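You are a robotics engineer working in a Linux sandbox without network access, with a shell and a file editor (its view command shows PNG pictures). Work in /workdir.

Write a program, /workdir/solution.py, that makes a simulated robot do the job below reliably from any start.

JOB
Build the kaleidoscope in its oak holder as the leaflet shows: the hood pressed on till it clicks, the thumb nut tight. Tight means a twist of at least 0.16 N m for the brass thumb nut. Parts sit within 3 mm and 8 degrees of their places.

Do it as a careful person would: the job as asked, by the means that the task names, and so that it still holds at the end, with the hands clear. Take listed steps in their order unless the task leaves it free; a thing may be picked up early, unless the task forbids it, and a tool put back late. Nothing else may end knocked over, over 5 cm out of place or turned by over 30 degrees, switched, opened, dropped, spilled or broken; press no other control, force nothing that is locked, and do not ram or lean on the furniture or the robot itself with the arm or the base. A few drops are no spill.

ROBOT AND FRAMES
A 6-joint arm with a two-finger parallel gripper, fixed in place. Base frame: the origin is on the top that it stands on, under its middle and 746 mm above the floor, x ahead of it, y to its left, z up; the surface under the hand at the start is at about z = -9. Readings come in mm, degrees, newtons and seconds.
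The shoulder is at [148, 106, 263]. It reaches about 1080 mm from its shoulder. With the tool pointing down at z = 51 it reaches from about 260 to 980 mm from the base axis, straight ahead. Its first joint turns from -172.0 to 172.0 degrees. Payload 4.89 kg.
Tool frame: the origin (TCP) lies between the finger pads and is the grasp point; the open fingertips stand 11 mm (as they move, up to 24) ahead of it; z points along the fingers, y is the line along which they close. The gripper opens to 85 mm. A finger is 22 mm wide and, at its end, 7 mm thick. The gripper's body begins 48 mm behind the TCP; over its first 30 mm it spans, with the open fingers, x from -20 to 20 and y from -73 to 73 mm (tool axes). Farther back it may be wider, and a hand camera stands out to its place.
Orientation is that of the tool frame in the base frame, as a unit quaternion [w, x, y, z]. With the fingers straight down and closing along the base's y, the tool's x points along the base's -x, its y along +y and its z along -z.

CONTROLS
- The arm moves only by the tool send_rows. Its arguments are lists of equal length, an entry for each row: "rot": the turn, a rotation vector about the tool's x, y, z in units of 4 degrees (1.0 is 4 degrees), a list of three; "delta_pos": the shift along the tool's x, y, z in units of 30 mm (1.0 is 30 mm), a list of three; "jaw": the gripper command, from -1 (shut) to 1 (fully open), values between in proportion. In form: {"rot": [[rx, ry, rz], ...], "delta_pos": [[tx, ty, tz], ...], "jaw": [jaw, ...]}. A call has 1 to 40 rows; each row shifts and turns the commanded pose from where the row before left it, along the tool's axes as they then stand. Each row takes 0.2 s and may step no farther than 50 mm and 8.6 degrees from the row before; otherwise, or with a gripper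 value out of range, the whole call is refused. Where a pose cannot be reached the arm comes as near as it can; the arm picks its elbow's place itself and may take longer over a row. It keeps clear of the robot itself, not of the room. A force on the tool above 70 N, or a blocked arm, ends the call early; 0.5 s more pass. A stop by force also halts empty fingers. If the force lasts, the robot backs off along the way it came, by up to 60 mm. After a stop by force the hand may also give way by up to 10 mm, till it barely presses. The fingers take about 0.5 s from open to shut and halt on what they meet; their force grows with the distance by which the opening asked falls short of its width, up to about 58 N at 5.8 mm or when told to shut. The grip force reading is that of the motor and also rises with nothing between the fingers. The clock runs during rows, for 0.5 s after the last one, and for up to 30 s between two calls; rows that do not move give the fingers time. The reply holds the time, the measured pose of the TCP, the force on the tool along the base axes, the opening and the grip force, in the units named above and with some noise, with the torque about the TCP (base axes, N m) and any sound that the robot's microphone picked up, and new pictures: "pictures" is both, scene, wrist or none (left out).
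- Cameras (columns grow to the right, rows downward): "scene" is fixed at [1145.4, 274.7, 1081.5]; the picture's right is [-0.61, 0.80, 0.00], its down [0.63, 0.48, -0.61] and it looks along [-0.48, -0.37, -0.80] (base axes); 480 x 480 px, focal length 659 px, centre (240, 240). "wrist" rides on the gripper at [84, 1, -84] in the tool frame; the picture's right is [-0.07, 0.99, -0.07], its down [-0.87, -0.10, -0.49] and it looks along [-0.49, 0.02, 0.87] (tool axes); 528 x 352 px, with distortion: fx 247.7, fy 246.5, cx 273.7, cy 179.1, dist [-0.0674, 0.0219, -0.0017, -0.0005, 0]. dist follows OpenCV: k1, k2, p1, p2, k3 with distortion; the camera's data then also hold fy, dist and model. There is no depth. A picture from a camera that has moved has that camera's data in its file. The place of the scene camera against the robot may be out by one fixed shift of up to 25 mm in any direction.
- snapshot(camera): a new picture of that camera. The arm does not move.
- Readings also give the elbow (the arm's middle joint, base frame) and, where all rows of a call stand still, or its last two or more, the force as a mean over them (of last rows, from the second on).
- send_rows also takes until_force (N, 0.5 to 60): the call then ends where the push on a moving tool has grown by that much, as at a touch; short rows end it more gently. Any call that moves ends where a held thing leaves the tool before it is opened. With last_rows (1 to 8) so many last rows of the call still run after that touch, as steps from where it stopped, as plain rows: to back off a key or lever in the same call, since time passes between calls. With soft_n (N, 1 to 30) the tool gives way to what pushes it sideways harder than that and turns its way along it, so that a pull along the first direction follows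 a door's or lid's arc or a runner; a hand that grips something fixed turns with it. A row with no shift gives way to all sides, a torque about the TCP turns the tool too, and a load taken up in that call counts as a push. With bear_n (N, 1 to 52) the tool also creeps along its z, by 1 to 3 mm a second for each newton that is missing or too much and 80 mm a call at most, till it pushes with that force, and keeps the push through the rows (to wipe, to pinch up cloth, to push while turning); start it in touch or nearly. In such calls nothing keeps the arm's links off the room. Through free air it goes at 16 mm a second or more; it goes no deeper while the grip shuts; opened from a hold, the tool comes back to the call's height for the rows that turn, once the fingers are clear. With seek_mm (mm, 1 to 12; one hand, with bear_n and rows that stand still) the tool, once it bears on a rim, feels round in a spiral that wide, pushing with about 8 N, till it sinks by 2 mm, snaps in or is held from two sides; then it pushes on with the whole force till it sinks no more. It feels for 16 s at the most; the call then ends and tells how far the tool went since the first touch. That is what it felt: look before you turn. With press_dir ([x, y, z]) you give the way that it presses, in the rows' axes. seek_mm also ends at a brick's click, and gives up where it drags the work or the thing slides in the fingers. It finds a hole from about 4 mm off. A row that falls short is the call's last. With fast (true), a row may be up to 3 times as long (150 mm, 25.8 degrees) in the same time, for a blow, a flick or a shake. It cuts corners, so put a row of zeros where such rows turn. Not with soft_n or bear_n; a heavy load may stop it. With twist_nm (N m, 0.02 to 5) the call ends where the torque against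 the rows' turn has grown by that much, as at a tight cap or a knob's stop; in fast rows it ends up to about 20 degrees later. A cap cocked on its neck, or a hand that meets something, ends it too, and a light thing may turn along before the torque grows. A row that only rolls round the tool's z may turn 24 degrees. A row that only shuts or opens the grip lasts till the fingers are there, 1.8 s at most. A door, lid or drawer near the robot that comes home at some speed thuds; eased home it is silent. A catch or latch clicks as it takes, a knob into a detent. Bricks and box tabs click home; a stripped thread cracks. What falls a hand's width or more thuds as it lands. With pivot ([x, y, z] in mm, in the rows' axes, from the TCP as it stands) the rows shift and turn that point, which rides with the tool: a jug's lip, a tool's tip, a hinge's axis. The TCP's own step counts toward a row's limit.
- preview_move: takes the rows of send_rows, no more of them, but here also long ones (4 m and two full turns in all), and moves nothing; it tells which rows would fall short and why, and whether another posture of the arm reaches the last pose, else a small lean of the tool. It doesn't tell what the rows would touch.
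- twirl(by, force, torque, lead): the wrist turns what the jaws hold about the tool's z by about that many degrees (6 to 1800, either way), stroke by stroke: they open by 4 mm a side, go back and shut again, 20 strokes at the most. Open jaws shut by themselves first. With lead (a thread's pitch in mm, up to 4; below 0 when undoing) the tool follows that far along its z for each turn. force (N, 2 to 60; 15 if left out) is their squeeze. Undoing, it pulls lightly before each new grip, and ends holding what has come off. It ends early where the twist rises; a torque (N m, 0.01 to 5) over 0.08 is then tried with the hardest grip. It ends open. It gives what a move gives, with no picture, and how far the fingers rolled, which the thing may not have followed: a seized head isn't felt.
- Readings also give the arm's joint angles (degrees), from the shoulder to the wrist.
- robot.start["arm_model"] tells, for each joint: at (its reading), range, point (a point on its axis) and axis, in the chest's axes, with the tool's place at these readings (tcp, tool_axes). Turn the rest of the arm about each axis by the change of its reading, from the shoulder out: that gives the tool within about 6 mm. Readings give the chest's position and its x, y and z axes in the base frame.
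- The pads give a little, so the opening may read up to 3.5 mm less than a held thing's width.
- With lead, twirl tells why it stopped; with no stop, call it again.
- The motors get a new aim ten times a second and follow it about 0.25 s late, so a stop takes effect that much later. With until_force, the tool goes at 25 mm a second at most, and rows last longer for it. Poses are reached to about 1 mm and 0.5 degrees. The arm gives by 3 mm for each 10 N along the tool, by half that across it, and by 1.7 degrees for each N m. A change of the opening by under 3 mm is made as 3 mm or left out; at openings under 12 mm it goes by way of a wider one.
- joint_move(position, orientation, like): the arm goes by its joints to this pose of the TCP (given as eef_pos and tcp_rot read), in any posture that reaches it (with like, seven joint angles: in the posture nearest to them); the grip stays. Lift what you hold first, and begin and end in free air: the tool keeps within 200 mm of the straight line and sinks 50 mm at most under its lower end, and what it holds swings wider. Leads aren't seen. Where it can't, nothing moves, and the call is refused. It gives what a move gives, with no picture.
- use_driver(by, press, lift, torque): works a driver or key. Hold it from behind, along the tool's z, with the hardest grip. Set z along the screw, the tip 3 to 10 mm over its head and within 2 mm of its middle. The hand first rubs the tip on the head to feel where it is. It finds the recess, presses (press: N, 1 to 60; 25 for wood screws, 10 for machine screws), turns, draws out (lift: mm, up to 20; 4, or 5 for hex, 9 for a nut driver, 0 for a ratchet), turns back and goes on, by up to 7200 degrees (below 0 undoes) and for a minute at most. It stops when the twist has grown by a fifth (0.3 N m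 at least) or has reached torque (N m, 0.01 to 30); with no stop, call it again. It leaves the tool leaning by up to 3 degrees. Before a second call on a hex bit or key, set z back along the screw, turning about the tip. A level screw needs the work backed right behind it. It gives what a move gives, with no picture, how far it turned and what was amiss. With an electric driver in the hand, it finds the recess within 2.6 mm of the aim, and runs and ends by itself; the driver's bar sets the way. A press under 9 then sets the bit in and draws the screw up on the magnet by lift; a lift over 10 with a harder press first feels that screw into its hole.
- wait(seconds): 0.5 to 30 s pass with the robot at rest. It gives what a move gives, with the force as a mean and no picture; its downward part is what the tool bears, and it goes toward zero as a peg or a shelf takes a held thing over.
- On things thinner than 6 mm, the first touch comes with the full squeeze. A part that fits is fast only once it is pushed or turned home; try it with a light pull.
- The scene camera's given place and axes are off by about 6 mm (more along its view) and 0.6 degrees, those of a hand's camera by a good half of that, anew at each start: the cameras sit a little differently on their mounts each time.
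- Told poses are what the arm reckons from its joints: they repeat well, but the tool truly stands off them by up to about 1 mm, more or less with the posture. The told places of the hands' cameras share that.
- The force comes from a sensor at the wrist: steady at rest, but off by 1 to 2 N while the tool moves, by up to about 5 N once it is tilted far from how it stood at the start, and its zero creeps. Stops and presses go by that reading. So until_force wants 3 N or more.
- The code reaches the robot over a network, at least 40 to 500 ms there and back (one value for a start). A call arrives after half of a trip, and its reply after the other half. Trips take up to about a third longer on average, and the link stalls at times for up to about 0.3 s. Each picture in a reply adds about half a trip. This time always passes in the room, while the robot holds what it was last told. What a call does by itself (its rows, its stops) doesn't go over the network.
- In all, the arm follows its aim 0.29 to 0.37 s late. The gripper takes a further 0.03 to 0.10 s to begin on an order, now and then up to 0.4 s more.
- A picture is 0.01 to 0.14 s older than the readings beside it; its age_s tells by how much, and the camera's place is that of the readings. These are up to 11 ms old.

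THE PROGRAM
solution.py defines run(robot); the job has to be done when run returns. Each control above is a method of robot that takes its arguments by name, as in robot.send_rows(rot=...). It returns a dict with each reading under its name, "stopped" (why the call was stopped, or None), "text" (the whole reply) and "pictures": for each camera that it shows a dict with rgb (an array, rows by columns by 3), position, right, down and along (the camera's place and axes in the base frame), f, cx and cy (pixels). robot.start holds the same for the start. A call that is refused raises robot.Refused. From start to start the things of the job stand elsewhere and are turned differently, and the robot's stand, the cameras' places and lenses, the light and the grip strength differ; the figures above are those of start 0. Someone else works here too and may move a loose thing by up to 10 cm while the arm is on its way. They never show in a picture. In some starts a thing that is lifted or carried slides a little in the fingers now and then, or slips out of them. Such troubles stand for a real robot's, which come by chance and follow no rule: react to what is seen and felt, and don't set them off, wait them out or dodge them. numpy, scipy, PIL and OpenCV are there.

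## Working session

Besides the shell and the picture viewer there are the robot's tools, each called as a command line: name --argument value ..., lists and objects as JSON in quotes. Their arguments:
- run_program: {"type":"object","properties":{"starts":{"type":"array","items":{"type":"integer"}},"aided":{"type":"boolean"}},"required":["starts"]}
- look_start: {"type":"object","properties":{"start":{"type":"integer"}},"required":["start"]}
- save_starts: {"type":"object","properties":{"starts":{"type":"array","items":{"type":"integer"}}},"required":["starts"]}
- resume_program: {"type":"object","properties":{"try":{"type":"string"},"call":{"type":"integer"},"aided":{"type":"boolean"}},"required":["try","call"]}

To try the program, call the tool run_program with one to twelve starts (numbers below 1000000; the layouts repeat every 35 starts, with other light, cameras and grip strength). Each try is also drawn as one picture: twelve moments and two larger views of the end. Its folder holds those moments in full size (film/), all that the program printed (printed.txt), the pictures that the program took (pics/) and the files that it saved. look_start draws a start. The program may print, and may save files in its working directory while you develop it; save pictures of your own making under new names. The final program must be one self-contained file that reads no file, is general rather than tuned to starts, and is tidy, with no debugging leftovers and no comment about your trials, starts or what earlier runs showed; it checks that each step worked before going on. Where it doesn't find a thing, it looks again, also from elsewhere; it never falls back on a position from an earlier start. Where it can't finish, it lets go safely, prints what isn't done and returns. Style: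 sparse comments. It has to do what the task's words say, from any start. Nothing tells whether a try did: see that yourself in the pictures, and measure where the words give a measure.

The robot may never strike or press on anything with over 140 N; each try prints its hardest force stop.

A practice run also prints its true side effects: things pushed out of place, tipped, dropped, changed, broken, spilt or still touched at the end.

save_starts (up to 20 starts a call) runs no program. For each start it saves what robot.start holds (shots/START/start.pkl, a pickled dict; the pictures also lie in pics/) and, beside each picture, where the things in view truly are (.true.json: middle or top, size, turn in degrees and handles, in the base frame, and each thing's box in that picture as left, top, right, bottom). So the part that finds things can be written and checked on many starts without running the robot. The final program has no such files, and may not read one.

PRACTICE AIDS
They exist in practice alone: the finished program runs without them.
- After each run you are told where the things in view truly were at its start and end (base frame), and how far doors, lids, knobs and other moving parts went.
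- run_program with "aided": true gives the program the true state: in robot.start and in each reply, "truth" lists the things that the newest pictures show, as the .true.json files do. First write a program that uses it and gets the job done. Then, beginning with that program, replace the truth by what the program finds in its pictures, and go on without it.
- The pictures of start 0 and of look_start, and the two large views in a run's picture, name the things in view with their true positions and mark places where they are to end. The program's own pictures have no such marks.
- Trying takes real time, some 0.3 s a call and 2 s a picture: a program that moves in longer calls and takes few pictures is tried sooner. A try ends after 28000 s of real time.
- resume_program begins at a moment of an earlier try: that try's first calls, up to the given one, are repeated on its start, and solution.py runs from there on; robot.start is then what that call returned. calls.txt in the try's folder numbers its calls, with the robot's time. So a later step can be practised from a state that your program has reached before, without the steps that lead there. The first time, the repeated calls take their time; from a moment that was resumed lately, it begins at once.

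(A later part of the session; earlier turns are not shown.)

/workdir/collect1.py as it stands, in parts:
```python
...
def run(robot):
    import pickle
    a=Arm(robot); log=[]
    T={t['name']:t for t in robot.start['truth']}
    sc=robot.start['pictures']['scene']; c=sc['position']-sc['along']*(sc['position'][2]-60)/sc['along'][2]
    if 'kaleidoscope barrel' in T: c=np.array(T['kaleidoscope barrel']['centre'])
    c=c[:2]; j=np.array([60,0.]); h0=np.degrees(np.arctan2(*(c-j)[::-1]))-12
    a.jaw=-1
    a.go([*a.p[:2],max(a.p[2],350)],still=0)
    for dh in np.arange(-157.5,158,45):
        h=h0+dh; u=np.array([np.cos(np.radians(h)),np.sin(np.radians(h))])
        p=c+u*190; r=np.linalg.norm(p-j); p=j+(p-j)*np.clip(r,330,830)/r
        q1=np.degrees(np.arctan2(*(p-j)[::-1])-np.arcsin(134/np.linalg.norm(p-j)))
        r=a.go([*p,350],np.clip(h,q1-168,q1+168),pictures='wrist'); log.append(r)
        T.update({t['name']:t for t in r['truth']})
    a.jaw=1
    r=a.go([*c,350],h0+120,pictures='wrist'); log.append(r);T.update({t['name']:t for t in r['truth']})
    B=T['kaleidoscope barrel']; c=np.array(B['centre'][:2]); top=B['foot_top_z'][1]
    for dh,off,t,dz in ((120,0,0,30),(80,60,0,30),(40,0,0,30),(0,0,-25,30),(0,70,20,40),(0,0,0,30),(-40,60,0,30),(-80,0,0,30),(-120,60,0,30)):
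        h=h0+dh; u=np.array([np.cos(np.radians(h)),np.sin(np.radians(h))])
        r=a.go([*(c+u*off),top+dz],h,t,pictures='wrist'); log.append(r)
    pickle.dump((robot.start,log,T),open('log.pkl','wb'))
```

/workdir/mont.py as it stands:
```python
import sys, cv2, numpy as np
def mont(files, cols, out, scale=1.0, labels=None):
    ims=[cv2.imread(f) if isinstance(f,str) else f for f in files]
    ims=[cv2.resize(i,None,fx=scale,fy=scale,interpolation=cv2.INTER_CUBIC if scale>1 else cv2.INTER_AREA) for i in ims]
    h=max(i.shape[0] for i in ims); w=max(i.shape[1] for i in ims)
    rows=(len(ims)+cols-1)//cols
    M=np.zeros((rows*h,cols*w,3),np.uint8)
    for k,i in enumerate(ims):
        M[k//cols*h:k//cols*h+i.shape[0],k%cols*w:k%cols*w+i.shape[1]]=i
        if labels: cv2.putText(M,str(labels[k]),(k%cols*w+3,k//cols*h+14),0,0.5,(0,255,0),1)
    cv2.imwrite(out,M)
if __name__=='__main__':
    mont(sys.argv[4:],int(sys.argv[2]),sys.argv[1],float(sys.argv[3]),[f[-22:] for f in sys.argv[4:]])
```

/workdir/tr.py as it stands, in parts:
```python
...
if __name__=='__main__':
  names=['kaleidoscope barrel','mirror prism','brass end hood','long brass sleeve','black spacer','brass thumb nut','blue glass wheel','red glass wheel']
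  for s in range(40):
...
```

View /workdir/tmp/a.png

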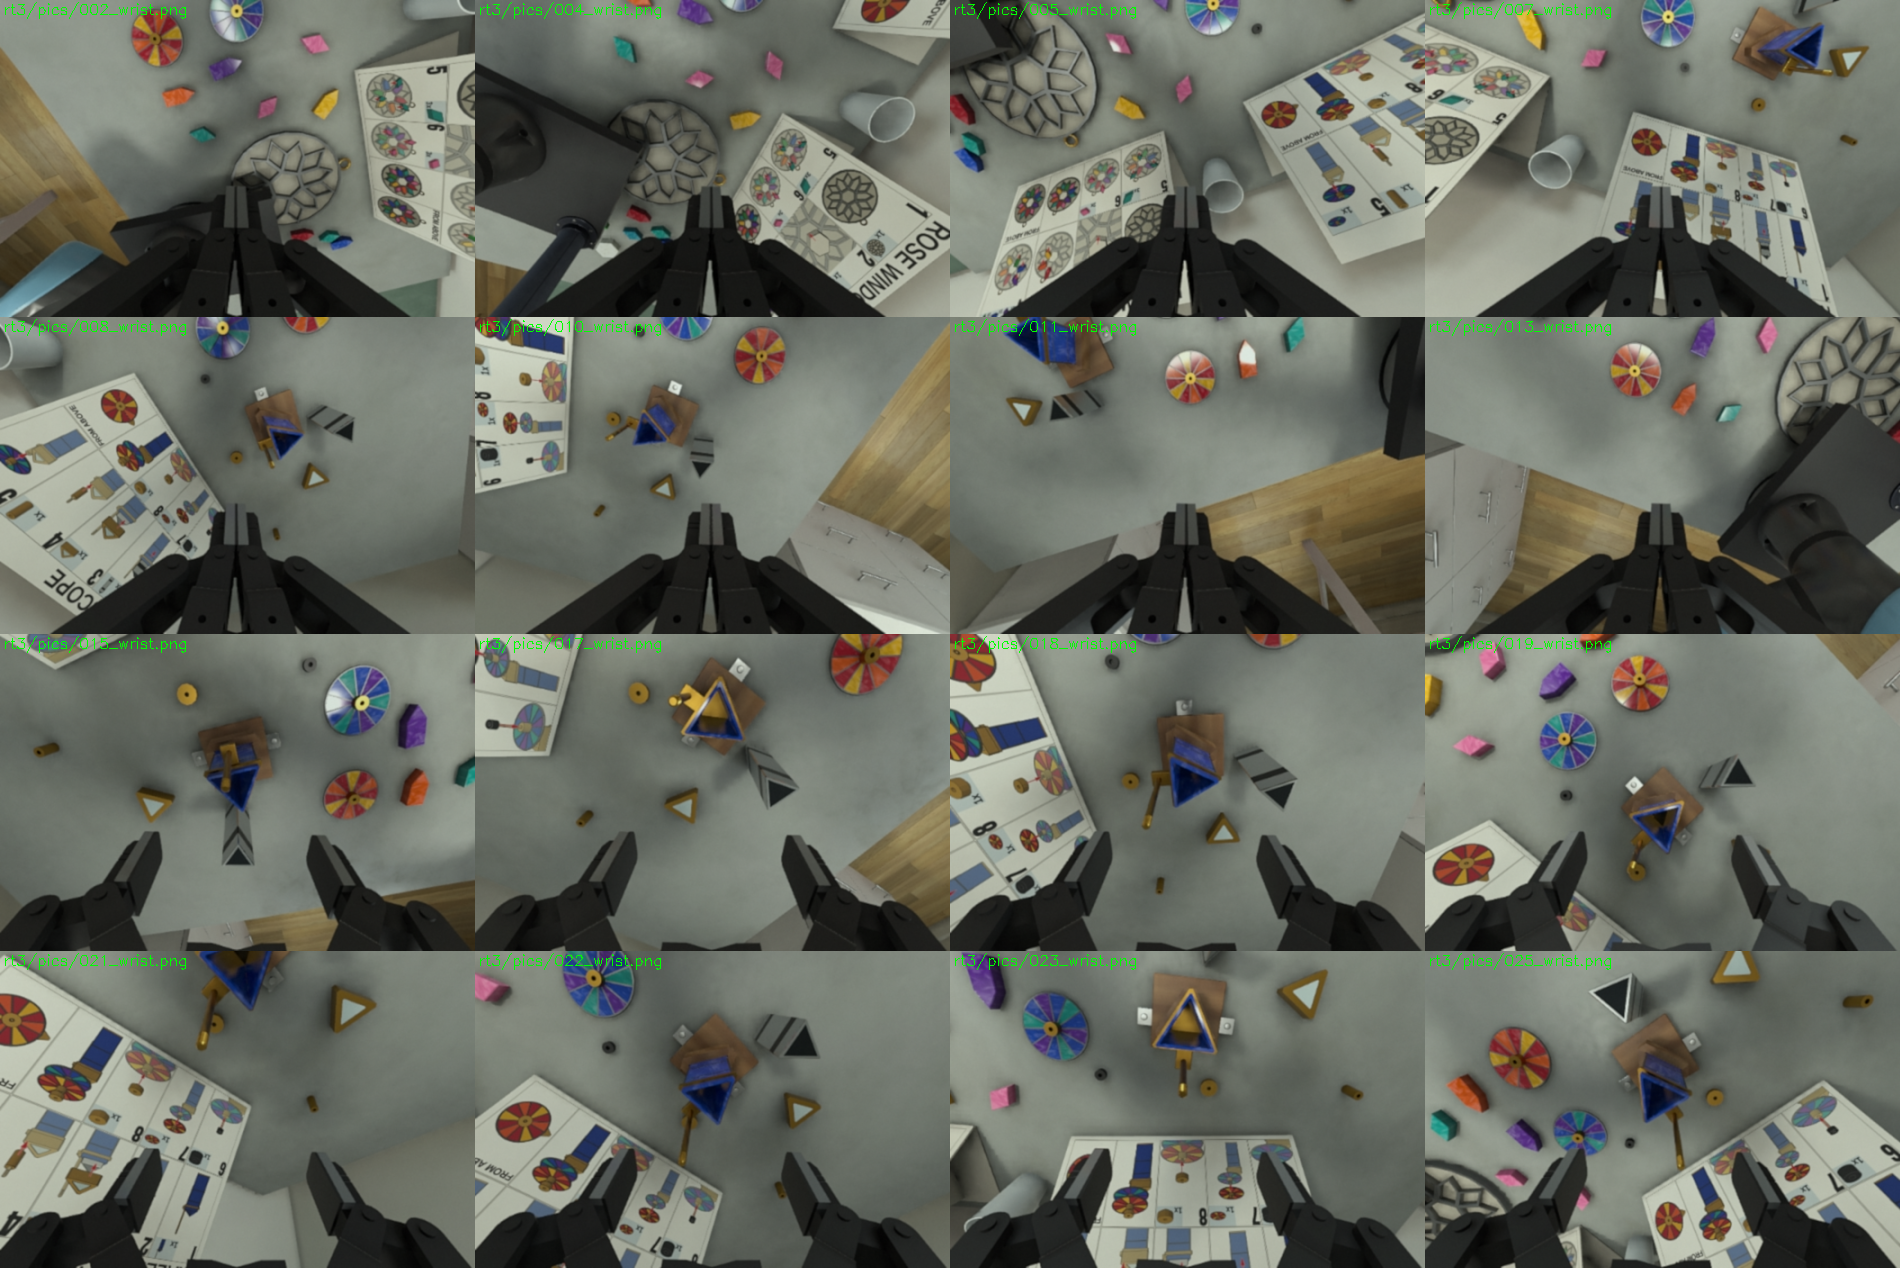

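```bash
cd /workdir; mkdir -p src; cat > src/00_head.py <<'E'
"""Builds the kaleidoscope: prism, hood, sleeve, wheel, spacer, wheel, thumb nut."""
import itertools
from dataclasses import dataclass, replace

import cv2
import numpy as np
from scipy import ndimage
from scipy.optimize import least_squares
from scipy.sparse import coo_matrix
from scipy.sparse.csgraph import connected_components
from scipy.spatial import cKDTree
from scipy.spatial.transform import Rotation

UP = np.array([0.0, 0.0, 1.0])


def unit(v):
    return v / np.linalg.norm(v, axis=-1, keepdims=True)


def level(degrees):
    a = np.radians(degrees)
    return np.stack([np.cos(a), np.sin(a), np.zeros_like(a)], -1)


def bearing(v):
    return np.degrees(np.arctan2(v[1], v[0]))


def wrap(angle, period=360.0):
    return (angle + period / 2) % period - period / 2


def turn(degrees):
    return cv2.Rodrigues(np.radians(np.asarray(degrees, float)))[0]
E
cat > src/10_camera.py <<'E'
# ---------------------------------------------------------------- cameras

class Mount:
    """Error of a camera's told pose, in the camera's own axes."""

    def __init__(self, error=(0.0,) * 6):
        self.set(error)

    def set(self, error):
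        self.error = np.array(error, float)
        self.shift, self.turn = self.error[:3], turn(self.error[3:])


class View:
    def __init__(self, picture, mount):
        self.mount = mount
        self.rgb = np.ascontiguousarray(picture["rgb"], np.uint8)
        self.size = np.array(self.rgb.shape[1::-1])
        self.told_place = np.array(picture["position"], float)
        u, _, vt = np.linalg.svd(np.column_stack([picture[k] for k in ("right", "down", "along")]))
        self.told_axes = u @ vt
        self.focal = np.array([picture["f"], picture.get("fy", picture["f"])], float)
        self.centre = np.array([picture["cx"], picture["cy"]], float) - PIXEL
        self.dist = np.array(picture.get("dist", np.zeros(5)), float)
        self.image = self.rgb.astype(np.float32)
        self.clear = np.ones(self.rgb.shape[:2], np.uint8)

    @property
    def place(self):
        return self.told_place + self.told_axes @ self.mount.shift

    @property
    def axes(self):
        return self.told_axes @ self.mount.turn

    def project(self, points):
        c = (np.asarray(points, float) - self.place) @ self.axes
        depth = np.maximum(c[..., 2], 1.0)
        x, y = c[..., 0] / depth, c[..., 1] / depth
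        k1, k2, p1, p2, k3 = self.dist
        r2 = np.minimum(x * x + y * y, 4.0)
        gain = 1 + r2 * (k1 + r2 * (k2 + r2 * k3)) + 2 * (p1 * np.clip(y, -2, 2) + p2 * np.clip(x, -2, 2))
        return np.stack([x * gain + p2 * r2, y * gain + p1 * r2], -1) * self.focal + self.centre

    def straighten(self, pixels):
        flat = ((np.asarray(pixels, float) - self.centre) / self.focal).reshape(-1, 1, 2)
        flat = cv2.undistortPointsIter(flat, np.eye(3), self.dist, None, None, (1, 20, 0))[:, 0]
        return np.column_stack([flat, np.ones(len(flat))])

    def rays(self, pixels):
        return unit(self.straighten(pixels) @ self.axes.T)

    def on_plane(self, pixels, z):
        rays = self.rays(pixels)
        return self.place + rays * ((z - self.place[2]) / np.minimum(rays[:, 2], -0.02))[:, None]

    def sees(self, pixels):
        return sample(self.clear, pixels) > 0


def sample(image, pixels, mode=cv2.INTER_LINEAR):
    pixels = np.clip(np.asarray(pixels, np.float32), -1e4, 1e4)
    shape = pixels.shape[:-1]
    grid = pixels.reshape(-1, shape[-1] if shape else 1, 2)
    return cv2.remap(image, grid, None, mode).reshape(shape + image.shape[2:])


def meeting_points(origins, rays, groups):
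    """For each group of rays, the point nearest to them all."""
    across = np.eye(3) - rays[:, :, None] * rays[:, None, :]
    a = np.zeros((groups.max() + 1, 3, 3)) + 1e-9 * np.eye(3)
    b = np.zeros((groups.max() + 1, 3, 1))
    np.add.at(a, groups, across)
    np.add.at(b, groups, across @ origins[:, :, None])
    return np.linalg.solve(a, b)[..., 0]


def feature_tracks(views):
    """Features seen in several views: view index, camera-frame ray and track of each sighting."""
    sift = cv2.SIFT_create(900, contrastThreshold=0.015, enable_precise_upscale=True)
    found = []
    for view in views:
        points, looks = sift.detectAndCompute(cv2.cvtColor(view.rgb, cv2.COLOR_RGB2GRAY), view.clear)
        found.append((view.straighten([p.pt for p in points]), looks) if len(points) > 1
                     else (np.zeros((0, 3)), None))
    first = np.cumsum([0] + [len(rays) for rays, _ in found])
    links = [np.zeros((0, 2), int)]
    for i, j in itertools.combinations(range(len(views)), 2):
        if found[i][1] is None or found[j][1] is None:
            continue
        pairs = np.array([(a.queryIdx, a.trainIdx)
                          for a, b in cv2.BFMatcher().knnMatch(found[i][1], found[j][1], k=2)
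                          if a.distance < 0.75 * b.distance], int).reshape(-1, 2)
        a = unit(found[i][0][pairs[:, 0]] @ views[i].axes.T)
        b = unit(found[j][0][pairs[:, 1]] @ views[j].axes.T)
        off_plane = np.sum(unit(np.cross(views[j].place - views[i].place, a)) * b, 1)
        links.append(pairs[np.abs(off_plane) < 0.045] + first[[i, j]])
    links = np.concatenate(links)
    graph = coo_matrix((np.ones(len(links)), links.T), (first[-1], first[-1]))
    track = connected_components(graph, directed=False)[1]
    return np.repeat(np.arange(len(views)), np.diff(first)), np.concatenate([f[0] for f in found]), track


def calibrate(views, mount):
    """Sets the hand camera's mount so that the views agree; returns the points that they share."""
    index, seen, track = feature_tracks(views)
    keep = np.bincount(track)[track] >= 3

    def misses(error):
        mount.set(error)
        places = np.array([v.place for v in views])[index[keep]]
        axes = np.array([v.axes for v in views])[index[keep]]
        groups = np.unique(track[keep], return_inverse=True)[1]
        points = meeting_points(places, unit(np.einsum("nij,nj->ni", axes, seen[keep])), groups)
        local = np.einsum("nji,nj->ni", axes, points[groups] - places)
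        return (local[:, :2] / np.maximum(local[:, 2:], 1) - seen[keep, :2]) * views[0].focal, points

    def cost(error):
        return np.concatenate([misses(error)[0].ravel(), error / [6, 6, 6, 1, 1, 1]])

    candidates = keep.copy()
    for limit in (12.0, 2.5, 1.2):
        keep = candidates.copy()
        wrong = np.linalg.norm(misses(mount.error)[0], axis=1) > limit
        keep &= ~np.isin(track, track[keep][wrong])
        mount.set(least_squares(cost, mount.error, loss="soft_l1", f_scale=0.4).x)
    m, points = misses(mount.error)
    calibrate.rms = np.sqrt(np.mean(m ** 2))
    return points
E
cat > dev.py <<'E'
import glob,pickle,time,sys
for _f in sorted(glob.glob('/workdir/src/*.py')): exec(compile(open(_f).read(),_f,'exec'))
from mont import mont
np.set_printoptions(precision=2,suppress=True,linewidth=170)
S4=[0,2,3,5,10,11,19,20,22,27,28,33]
def load4(s): return pickle.load(open(f'/workdir/runs/004_start{s}/log.pkl','rb'))
def quat(q): return Rotation.from_quat([*q[1:],q[0]]).as_matrix()
E
cat > t1.py <<'E'
exec(open('dev.py').read())
for s in S4[:6]:
    st,log,T=load4(s)
    for PIXEL in (0.5,0):
      for name,sub in (('all',log),('barrel',log[9:]),('ring',log[:9]))[:3 if PIXEL else 1]:
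        m=Mount(); V=[View(r['pictures']['wrist'],m) for r in sub]; t=time.time()
        P=calibrate(V,m)
        Rt=quat(sub[0]['tcp_rot']); C=Rt.T@V[0].told_axes
        print(s,PIXEL,name,len(P),round(calibrate.rms,3),'tool shift',C@m.error[:3],'rot',C@m.error[3:],round(time.time()-t,1))
E
python3 t1.py
```

```text
0 0.5 all 331 0.298 tool shift [-6.15  4.66  5.08] rot [0.22 0.21 0.03] 1.0
0 0.5 barrel 169 0.277 tool shift [-6.07  4.96  5.36] rot [0.27 0.25 0.  ] 0.5
0 0.5 ring 117 0.227 tool shift [-6.2   4.58 -1.51] rot [0.22 0.19 0.11] 0.4
0 0 all 328 0.302 tool shift [-6.54  5.31  4.73] rot [0.22 0.16 0.04] 1.0
2 0.5 all 375 0.281 tool shift [ 3.43  1.32 -5.18] rot [ 0.01  0.32 -0.19] 1.2
2 0.5 barrel 260 0.265 tool shift [ 3.32  1.2  -5.2 ] rot [-0.02  0.34 -0.15] 0.5
2 0.5 ring 137 0.26 tool shift [ 3.22  1.42 -0.93] rot [ 0.02  0.33 -0.2 ] 0.4
2 0 all 379 0.284 tool shift [ 3.1   1.83 -5.38] rot [-0.01  0.27 -0.19] 1.2
3 0.5 all 400 0.285 tool shift [ 2.64  2.56 -4.87] rot [0.17 0.4  0.46] 1.1
3 0.5 barrel 248 0.284 tool shift [ 2.79  2.7  -4.76] rot [0.2  0.37 0.45] 0.4
3 0.5 ring 161 0.241 tool shift [2.92 2.1  1.01] rot [0.12 0.38 0.37] 0.5
3 0 all 399 0.285 tool shift [ 2.37  3.25 -5.12] rot [0.16 0.34 0.47] 1.2
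5 0.5 all 284 0.291 tool shift [3.26 1.49 3.43] rot [ 0.03 -0.05  0.08] 1.1
5 0.5 barrel 155 0.271 tool shift [3.05 1.4  3.39] rot [ 0.03 -0.03  0.08] 0.5
5 0.5 ring 68 0.308 tool shift [2.92 1.05 0.04] rot [-0.05 -0.02 -0.11] 0.4
5 0 all 285 0.295 tool shift [2.95 2.09 3.18] rot [ 0.02 -0.1   0.08] 1.1
10 0.5 all 351 0.304 tool shift [-2.06  1.31  3.21] rot [-0.17 -0.04 -0.23] 1.2
10 0.5 barrel 206 0.289 tool shift [-1.94  1.56  3.4 ] rot [-0.13 -0.04 -0.15] 0.5
10 0.5 ring 134 0.266 tool shift [-1.77  1.43  0.3 ] rot [-0.15 -0.09 -0.27] 0.4
10 0 all 353 0.314 tool shift [-2.33  1.74  3.05] rot [-0.18 -0.1  -0.24] 1.2
11 0.5 all 360 0.295 tool shift [-0.56 -0.61  2.49] rot [-0.02  0.21 -0.19] 1.1
11 0.5 barrel 238 0.276 tool shift [-0.43 -0.6   2.44] rot [-0.02  0.21 -0.17] 0.5
11 0.5 ring 116 0.234 tool shift [-0.98 -0.95 -0.03] rot [-0.03  0.25 -0.1 ] 0.4
11 0 all 359 0.299 tool shift [-0.84  0.05  2.22] rot [-0.03  0.16 -0.19] 1.2
```

```bash
cd /workdir; sed -i 's/^UP = .*/UP = np.array([0.0, 0.0, 1.0])\nPIXEL = 0.5/' src/00_head.py; cat > t1.py <<'E'
exec(open('dev.py').read())
out=[]
for s in S4:
    st,log,T=load4(s)
    m=Mount(); V=[View(r['pictures']['wrist'],m) for r in log]
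    calibrate(V,m)
    index,seen,track=feature_tracks(V)
    v0=View(dict(log[0]['pictures']['wrist'],position=[0,0,0],right=[1,0,0],down=[0,1,0],along=[0,0,1]),Mount())
    px=v0.project(seen*100); c0=v0.centre.copy(); f0=v0.focal.copy(); d0=v0.dist.copy()
    keep=np.bincount(track)[track]>=3
    def mis(e):
        m.set(e[:6]); v0.centre=c0+e[6:8]; v0.focal=f0+e[8:10]; v0.dist=d0+[e[10]/100,0,0,0,0]; sn=v0.straighten(px[keep])
        places=np.array([v.place for v in V])[index[keep]]; axes=np.array([v.axes for v in V])[index[keep]]
        g=np.unique(track[keep],return_inverse=True)[1]
        P=meeting_points(places,unit(np.einsum("nij,nj->ni",axes,sn)),g); l=np.einsum("nji,nj->ni",axes,P[g]-places)
        return (l[:,:2]/np.maximum(l[:,2:],1)-sn[:,:2])*v0.focal
    e=np.r_[m.error,0,0,0,0,0]
    w=np.linalg.norm(mis(e),axis=1)>1.2; keep&=~np.isin(track,track[keep][w])
    r=least_squares(lambda e:mis(e).ravel(),e,loss='soft_l1',f_scale=.4)
    # mount in tool frame from readings
    C=np.array([quat(x['tcp_rot']).T@(v.told_place-x['eef_pos']) for x,v in zip(log,V)])
    A=Rotation.from_matrix([quat(x['tcp_rot']).T@v.told_axes for x,v in zip(log,V)]); A=(A*A.mean().inv()).as_rotvec(degrees=True)
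    print(s,r.x[6:],r.x[:6]-e[:6],np.sqrt(np.mean(r.fun**2)).round(3),C.std(0),A.std(0)); out.append(r.x[6:])
print(np.mean(out,0),np.std(out,0))
E
python3 t1.py
```

```text
0 [-0.32 -0.06  0.06  0.25 -0.  ] [-0.41 -0.13 -0.07  0.   -0.   -0.01] 0.296 [0.18 0.22 0.17] [0.06 0.07 0.04]
2 [ 0.24  0.13 -0.14 -0.09 -0.04] [ 0.25  0.06  0.18 -0.02  0.01  0.  ] 0.285 [0.18 0.18 0.18] [0.05 0.06 0.05]
3 [ 0.16  0.08 -0.3  -0.22 -0.02] [ 0.19  0.04  0.34 -0.02  0.01 -0.  ] 0.284 [0.14 0.2  0.17] [0.15 0.14 0.05]
5 [ 0.3  -0.02  0.6   0.65  0.05] [ 0.38 -0.02 -0.85  0.01  0.    0.  ] 0.288 [0.15 0.2  0.15] [0.04 0.06 0.05]
10 [-0.22 -0.81 -0.77 -0.56  0.  ] [-0.15 -0.54  0.83  0.08 -0.03  0.01] 0.299 [0.18 0.19 0.18] [0.09 0.08 0.05]
11 [ 0.02 -0.22 -0.34 -0.29 -0.1 ] [ 0.04 -0.28  0.59  0.   -0.   -0.  ] 0.293 [0.15 0.23 0.16] [0.05 0.06 0.03]
19 [-0.03 -0.06 -0.07 -0.04  0.  ] [-0.   -0.05  0.05  0.   -0.   -0.  ] 0.287 [0.12 0.2  0.18] [0.05 0.06 0.04]
20 [-0.12 -0.29  0.49  0.52  0.  ] [-0.19 -0.26 -0.6   0.03  0.01 -0.01] 0.293 [0.16 0.16 0.17] [0.07 0.05 0.05]
22 [ 0.33  0.12 -0.15 -0.26 -0.07] [ 0.36  0.01  0.35 -0.03  0.02 -0.  ] 0.306 [0.19 0.19 0.18] [0.08 0.07 0.05]
27 [-0.01 -0.11 -0.04 -0.07  0.05] [ 0.02 -0.07 -0.05  0.01 -0.   -0.  ] 0.312 [0.18 0.18 0.14] [0.05 0.06 0.04]
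28 [-0.22 -0.58 -0.38 -0.53 -0.  ] [-0.15 -0.27  0.63  0.08 -0.02  0.01] 0.292 [0.2  0.21 0.16] [0.05 0.06 0.04]
33 [-0.01  0.    0.25  0.2   0.05] [-0.01  0.05 -0.45  0.01 -0.   -0.  ] 0.302 [0.18 0.16 0.13] [0.05 0.06 0.04]
[ 0.01 -0.15 -0.07 -0.04 -0.01] [0.2  0.27 0.37 0.36 0.05]
```

```bash
cd /workdir; cat >> dev.py <<'E'
def crop(v,P,r=30,k=5,pts=None):
    c=np.round(v.project(np.array(P,float))).astype(int)
    im=cv2.getRectSubPix(v.rgb,(2*r+1,2*r+1),(float(np.clip(c[0],0,v.size[0]-1)),float(np.clip(c[1],0,v.size[1]-1))))[:,:,::-1]
    im=cv2.resize(im,None,fx=k,fy=k,interpolation=cv2.INTER_CUBIC)
    for col,pp in (pts or []):
        for p in pp:
            q=(p-c+r+0.5)*k-0.5
            if abs(q).max()<5000: cv2.circle(im,(int(round(q[0])),int(round(q[1]))),1,col,-1)
    return im
E
cat > t2.py <<'E'
exec(open('dev.py').read())
ims=[]
for s in (2,19,22):
    st,log,T=load4(s)
    m=Mount(); V=[View(r['pictures']['wrist'],m) for r in log]
    calibrate(V,m)
    B=T['kaleidoscope barrel']; sc=B['size'][0]/59.8
    tip=np.array([*B['centre'][:2],B['foot_top_z'][1]])+level(B['yaw']+90)*28*sc
    ims+=[crop(v,tip,20,5) for v in V[9:]]
    for n in ('mirror prism','brass end hood'):
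        P=np.array([*T[n]['centre'][:2],T[n]['foot_top_z'][1]])
        W=sorted([v for v in V if v.sees(v.project(P))],key=lambda v:np.linalg.norm(v.place-P))
        ims+=[crop(v,P,34,3) for v in W[:5 if n[0]=='m' else 4]]
mont(ims,9,'tmp/a.png')
E
python3 t2.py
```

```text
(no output)
```

View /workdir/tmp/a.png

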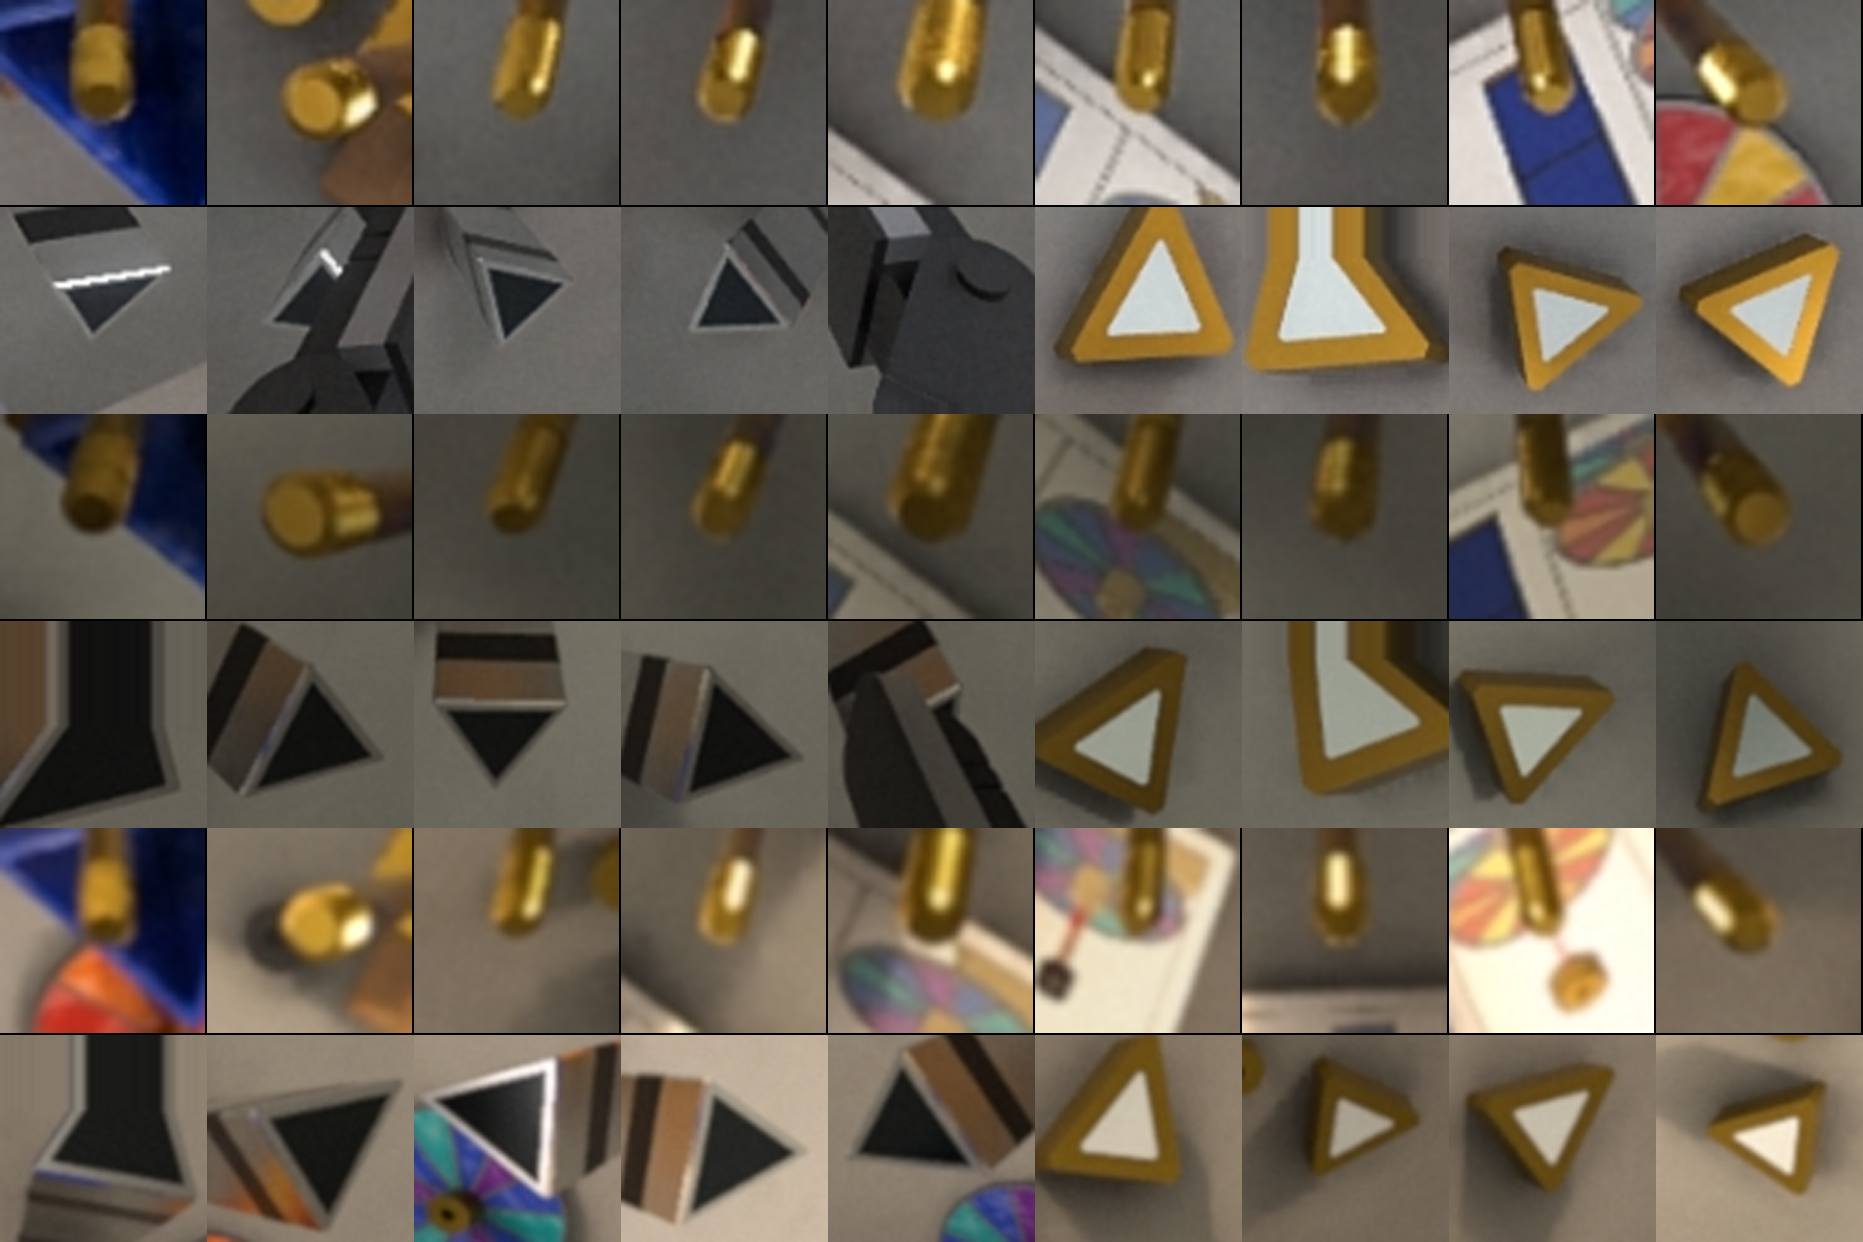

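```bash
cd /workdir; cat > src/20_shape.py <<'E'
# ---------------------------------------------------------------- outline models and their fit

# Colour change expected when crossing an edge from the inside out; ANY takes every change.
ANY, DARK, LIGHT = (0, 0, 0), (0.58, 0.58, 0.58), (-0.58, -0.58, -0.58)
BRASS, BLUE, PALE = (-0.6, -0.2, 0.8), (0.5, 0.3, -0.8), (0, -0.2, -1.0)


def circle(radius, x=0.0):
    return radius * level(np.arange(0, 360, 10.0))[:, :2] + [x, 0]


def triangle(apothem, cut=0.0):
    corners = 2 * apothem * level(np.array([60.0, 180.0, 300.0]))[:, :2]
    if not cut:
        return corners
    return np.array([c + cut * unit(corners[(i + k) % 3] - c) for i, c in enumerate(corners) for k in (-1, 1)])


def rectangle(x0, x1, half):
    return np.array([[x0, -half], [x1, -half], [x1, half], [x0, half]], float)


class Block:
    """An upright convex solid (or a flat mark) and the look of its top, side and bottom edges."""

    def __init__(self, outline, z0, z1, top=None, side=None, bottom=None, solid=True):
        self.outline, self.z0, self.z1, self.side = outline, z0, z1, side
        self.solid = solid and z1 > z0
        steps = np.roll(outline, -1, 0) - outline
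        self.normals = unit(steps[:, ::-1] * [1, -1])
        self.offsets = np.sum(self.normals * outline, 1)
        rows = []
        for z, cue, way in ((z1, top, 1), (z0, bottom, -1)):
            for corner, step, normal in zip(outline, steps, self.normals) if cue else ():
                length = np.linalg.norm(step)
                if len(outline) > 8:
                    rows.append([*corner, z, *unit(corner - outline.mean(0))[::-1] * [-1, 1], 0, way, *cue])
                elif length > 5:
                    rows += [[*corner + step * t / length, z, *step / length, 0, way, *cue]
                             for t in np.linspace(2.5, length - 2.5, int(length / 2.5))]
        self.rims = np.array(rows, float).reshape(-1, 10)

    def edges(self, eye):
        """Rows of point, tangent, outward direction and cue, for an eye at this place."""
        point, tangent, way, cue = np.split(self.rims, [3, 6, 7], 1)
        out = np.cross(tangent, UP)
        facing = np.sum(out * (eye - point), 1, keepdims=True) > 0
        lidded = (way * (eye[2] - point[:, 2:]) > 0) & (self.solid or self.z0 == self.z1)
        rows = [np.hstack([point, tangent, np.where(lidded, out, way * UP), cue])[(facing | lidded)[:, 0]]]
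        lit = self.normals @ eye[:2] > self.offsets
        for i in np.flatnonzero(lit != np.roll(lit, 1)) if self.side else ():
            corner = self.outline[i]
            across = unit(np.cross([*corner - eye[:2], 0], UP))
            across *= np.sign(across[:2] @ (corner - self.outline.mean(0)))
            rows.append([[*corner, z, *UP, *across, *self.side]
                         for z in np.linspace(self.z0 + 1.5, self.z1 - 1.5, int((self.z1 - self.z0) / 2.5) + 1)])
        return np.vstack(rows)

    def hides(self, points, eye, slack=0.15):
        normals = np.vstack([np.column_stack([self.normals, np.zeros(len(self.normals))]), UP, -UP])
        room = np.r_[self.offsets, self.z1, -self.z0] - slack - points @ normals.T
        rate = (eye - points) @ normals.T + 1e-12
        enter = np.where(rate < 0, room / rate, 0).max(1)
        leave = np.where(rate > 0, room / rate, 1).min(1)
        return np.maximum(enter, 0) < np.minimum(leave, 1)


@dataclass
class Body:
    """A model with its size, at a pose."""
    blocks: list
    scale: np.ndarray
    place: np.ndarray
    axes: np.ndarray
    match: float = 0.0

    @property
    def yaw(self):
        return bearing(self.axes[:, 0])

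    def world(self, local):
        return (np.asarray(local, float) * self.scale) @ self.axes.T + self.place

    def local(self, world):
        return (world - self.place) @ self.axes / self.scale

    def hides(self, points, eye):
        points, eye = self.local(points), self.local(eye)
        return np.any([b.hides(points, eye) for b in self.blocks if b.solid], 0)

    def changed(self, by):
        """Shifted (3), turned (3, degrees) and resized (width and height, percent)."""
        return replace(self, place=self.place + by[:3], axes=turn(by[3:6]) @ self.axes,
                       scale=self.scale * (1 + by[[6, 6, 7]] / 100))


def visible_edges(body, view, others=()):
    rows = np.vstack([b.edges(body.local(view.place)) for b in body.blocks])
    points = body.world(rows[:, :3])
    pixels = view.project(points)
    keep = view.sees(pixels)
    for solid in (body, *others):
        keep &= ~solid.hides(points, view.place)
    rows, pixels = rows[keep], pixels[keep]
    along, out = (view.project(body.world(rows[:, :3] + 0.1 * rows[:, k:k + 3])) - pixels for k in (3, 6))
    normals = unit(along[:, ::-1] * [1, -1] + 1e-12)
    normals *= np.sign(np.sum(normals * out, 1, keepdims=True))
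    return rows[:, :3], pixels, normals, rows[:, 9:]


def edge_strength(view, pixels, normals, cues):
    step = sample(view.image, pixels + 0.75 * normals) - sample(view.image, pixels - 0.75 * normals)
    return np.where(cues.any(-1), np.sum(step * cues, -1), np.linalg.norm(step, axis=-1)) * view.sees(pixels)


def find_edges(view, pixels, normals, cues, reach):
    """Offset along each normal to the picture's edge, and that edge's strength."""
    offsets = np.arange(-reach, reach + 0.1, 0.25)
    strength = edge_strength(view, pixels[:, None] + offsets[:, None] * normals[:, None],
                             normals[:, None], cues[:, None])
    strength = ndimage.gaussian_filter1d(strength, 1.5, axis=1)
    before, here, after = strength[:, :-2], strength[:, 1:-1], strength[:, 2:]
    peaks = np.where((here > before) & (here >= after), np.maximum(here, 0), 0)
    best = np.arange(len(pixels)), np.argmax(np.sqrt(peaks) * np.exp(-0.7 * (offsets[1:-1] / reach) ** 2), 1)
    bend = np.minimum(before[best] - 2 * here[best] + after[best], -1e-6)
    return offsets[1:-1][best[1]] + 0.25 * np.clip((before[best] - after[best]) / (2 * bend), -1, 1), peaks[best]


def fit(body, views, spread, reaches=(6, 4, 2.5, 2), others=()):
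    """Moves the body, within the given spread per freedom, till its edges lie on the pictures'."""
    spread = np.asarray(spread, float)
    freedoms = np.diag(spread)[spread > 0] if spread.ndim == 1 else spread
    x = np.zeros(len(freedoms))
    for reach in reaches:
        sightings = []
        for view in views:
            local, pixels, normals, cues = visible_edges(body.changed(x @ freedoms), view, others)
            if len(local):
                offset, strength = find_edges(view, pixels, normals, cues, reach)
                sightings.append((view, local, pixels + offset[:, None] * normals, normals,
                                  np.clip((strength - 3) / 9, 0, 1)))
        if sum(len(s[1]) for s in sightings) < 12:
            return replace(body, match=0.0)
        trust = np.concatenate([s[4] for s in sightings])

        def misses(x):
            moved = body.changed(x @ freedoms)
            return np.concatenate([np.sum((view.project(moved.world(local)) - found) * normals, 1)
                                   for view, local, found, normals, _ in sightings])

        miss = misses(x)
        slope = np.column_stack([(misses(x + 1e-3 * e) - miss) / 1e-3 for e in np.eye(len(x))])
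        for width in np.geomspace(reach, 0.2 * reach, 8):
            weight = trust / (1 + (miss / width) ** 2)
            step = -np.linalg.solve(slope.T * weight @ slope + np.eye(len(x)), slope.T @ (weight * miss) + x)
            x, miss = x + step, miss + slope @ step
    return replace(body.changed(x @ freedoms), match=float(np.mean(trust * np.exp(-(miss / 1.2) ** 2))))
E
cat >> dev.py <<'E'
def overlay(v,body,P=None,r=40,k=4,others=()):
    l,px,n,c=visible_edges(body,v,others)
    return crop(v,body.place if P is None else P,r,k,[((0,255,0),px)])
def shapefit(make,q,body,views,free,reaches=(4,3,2,2)):
    """dev: fit shape params q together with pose"""
    q=np.array(q,float); F=np.diag(free)[np.array(free)>0]; x=np.zeros(len(F))
    for reach in reaches:
        A=[];R=[];W=[]
        b=replace(body,blocks=make(q)).changed(x@F)
        var=[replace(b,blocks=make(q+1e-5*e)) for e in np.eye(len(q))]+[b.changed(1e-5*f) for f in F]
        for v in views:
            l,px,n,c=visible_edges(b,v)
            if not len(l): continue
            o,s=find_edges(v,px,n,c,reach)
            al=lambda bb: np.vstack([k.edges(b.local(v.place)) for k in bb.blocks])[:,:3]
            a0=al(b); idx=cKDTree(a0).query(l)[1]
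            A.append(np.column_stack([np.sum((v.project(bb.world(al(bb)[idx]))-px)*n,1)/1e-5 for bb in var])); R.append(-o); W.append(np.clip((s-3)/9,0,1))
        A=np.vstack(A);R=np.concatenate(R);W=np.concatenate(W); d=np.zeros(A.shape[1])
        for w in np.geomspace(reach,.2*reach,8):
            ww=W/(1+((R+A@d)/w)**2); d=-np.linalg.solve(A.T*ww@A+.05*np.eye(len(d)),A.T@(ww*R))
        q=q+d[:len(q)]; x=x+d[len(q):]
    return q,replace(body,blocks=make(q)).changed(x@F),np.mean(W*np.exp(-((R+A@d)/1.2)**2))
def views4(s):
    st,log,T=load4(s)
    m=Mount(); V=[View(r['pictures']['wrist'],m) for r in log]
    if 'mask_hand' in globals():
        for v,r in zip(V,log): mask_hand(v,np.array(r['eef_pos']),quat(r['tcp_rot']),r['opening'],6)
    P=calibrate(V,m)
    if 'mask_hand' in globals():
        for v,r in zip(V,log): mask_hand(v,np.array(r['eef_pos']),quat(r['tcp_rot']),r['opening'],1)
    sc=T['blue glass wheel']['size'][0]/100; h=T['kaleidoscope barrel']['size'][2]/205
    return V,T,np.array([sc,sc,h]),P
E
cat > t2.py <<'E'
exec(open('dev.py').read())
def make(q):
    ao,ai,ac,c1,c0,bx,bw,b1,b0,d,r,top=q
    return [Block(triangle(ao),-90,0,BLUE,BLUE),Block(triangle(ai),0,0,ANY),Block(triangle(ac),c0,c1,ANY,None,ANY),
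      Block(rectangle(17.1,bx,bw),b0,b1,ANY,None,ANY),Block(circle(r,d),-15,top-1,None,ANY),Block(circle(r-.8,d),top-1,top,ANY)]
ims=[]
for s in (2,19,22,0,28):
    V,T,S,_=views4(s)
    B=T['kaleidoscope barrel']; u=level(B['yaw']+90)
    best=max((fit(Body([Block(triangle(15),-90,0,BLUE,BLUE)],S,np.array([*B['centre'][:2],z])-1.4*u,turn([0,0,B['yaw']+90])),V[9:],[5,5,5,0,0,3,5,0]) for z in B['foot_top_z'][0]+S[2]*np.arange(120,145,4)),key=lambda b:b.match)
    top=(B['foot_top_z'][1]-best.place[2])/S[2]
    q,b,m=shapefit(make,[15*best.scale[0]/S[0],12.5,17.2,-13,-19,37.3,7,-13,-19,29.4,2.8,top],replace(best,scale=S),V[9:],[1,1,1,0,0,1,0,0],(5,4,3,2,2))
    print(s,q,round(m,2),b.place-B['centre']*np.array([1,1,0]),round(wrap(b.yaw-B['yaw']-90),1),'rim',((b.place[2]-T['mirror prism']['foot_top_z'][0])/S[2]).round(1),'top err',(b.place[2]+q[-1]*S[2]-B['foot_top_z'][1]).round(1))
    if s in(2,19): ims+=[overlay(v,b,b.world([10,0,15]),75,3) for v in (V[11],V[14],V[15],V[17])]
mont(ims,4,'tmp/a.png')
E
python3 t2.py
```

```text
2 [ 15.27  13.08  17.96 -14.16 -14.1   38.63   7.69 -16.57 -16.57  30.31   2.76  70.28] 0.7 [ -0.2    2.6  139.29] 0.3 rim 145.2 top err -0.4
19 [ 15.65  13.05  17.86 -13.69 -13.69  37.62   7.2  -14.59 -16.76  30.18   2.76  71.26] 0.68 [ -0.03   2.15 146.52] -0.2 rim 144.0 top err -0.0
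22 [ 15.25  12.91  15.71  -9.07 -20.05  37.45   7.59 -13.49 -13.5   30.37   2.61  69.86] 0.69 [  1.94   2.44 146.91] 0.1 rim 145.0 top err -0.5
0 [ 15.64  12.99  15.85  -8.05 -20.32  38.91   7.33 -14.18 -14.18  30.44   2.66  71.08] 0.65 [  0.04   2.1  134.12] 0.1 rim 144.5 top err 0.5
28 [ 15.62  12.94  18.07 -11.04 -10.99  37.49   7.36 -14.74 -24.01  30.53   2.73  71.21] 0.71 [ -2.37  -0.54 142.31] 0.0 rim 142.9 top err -0.8
```

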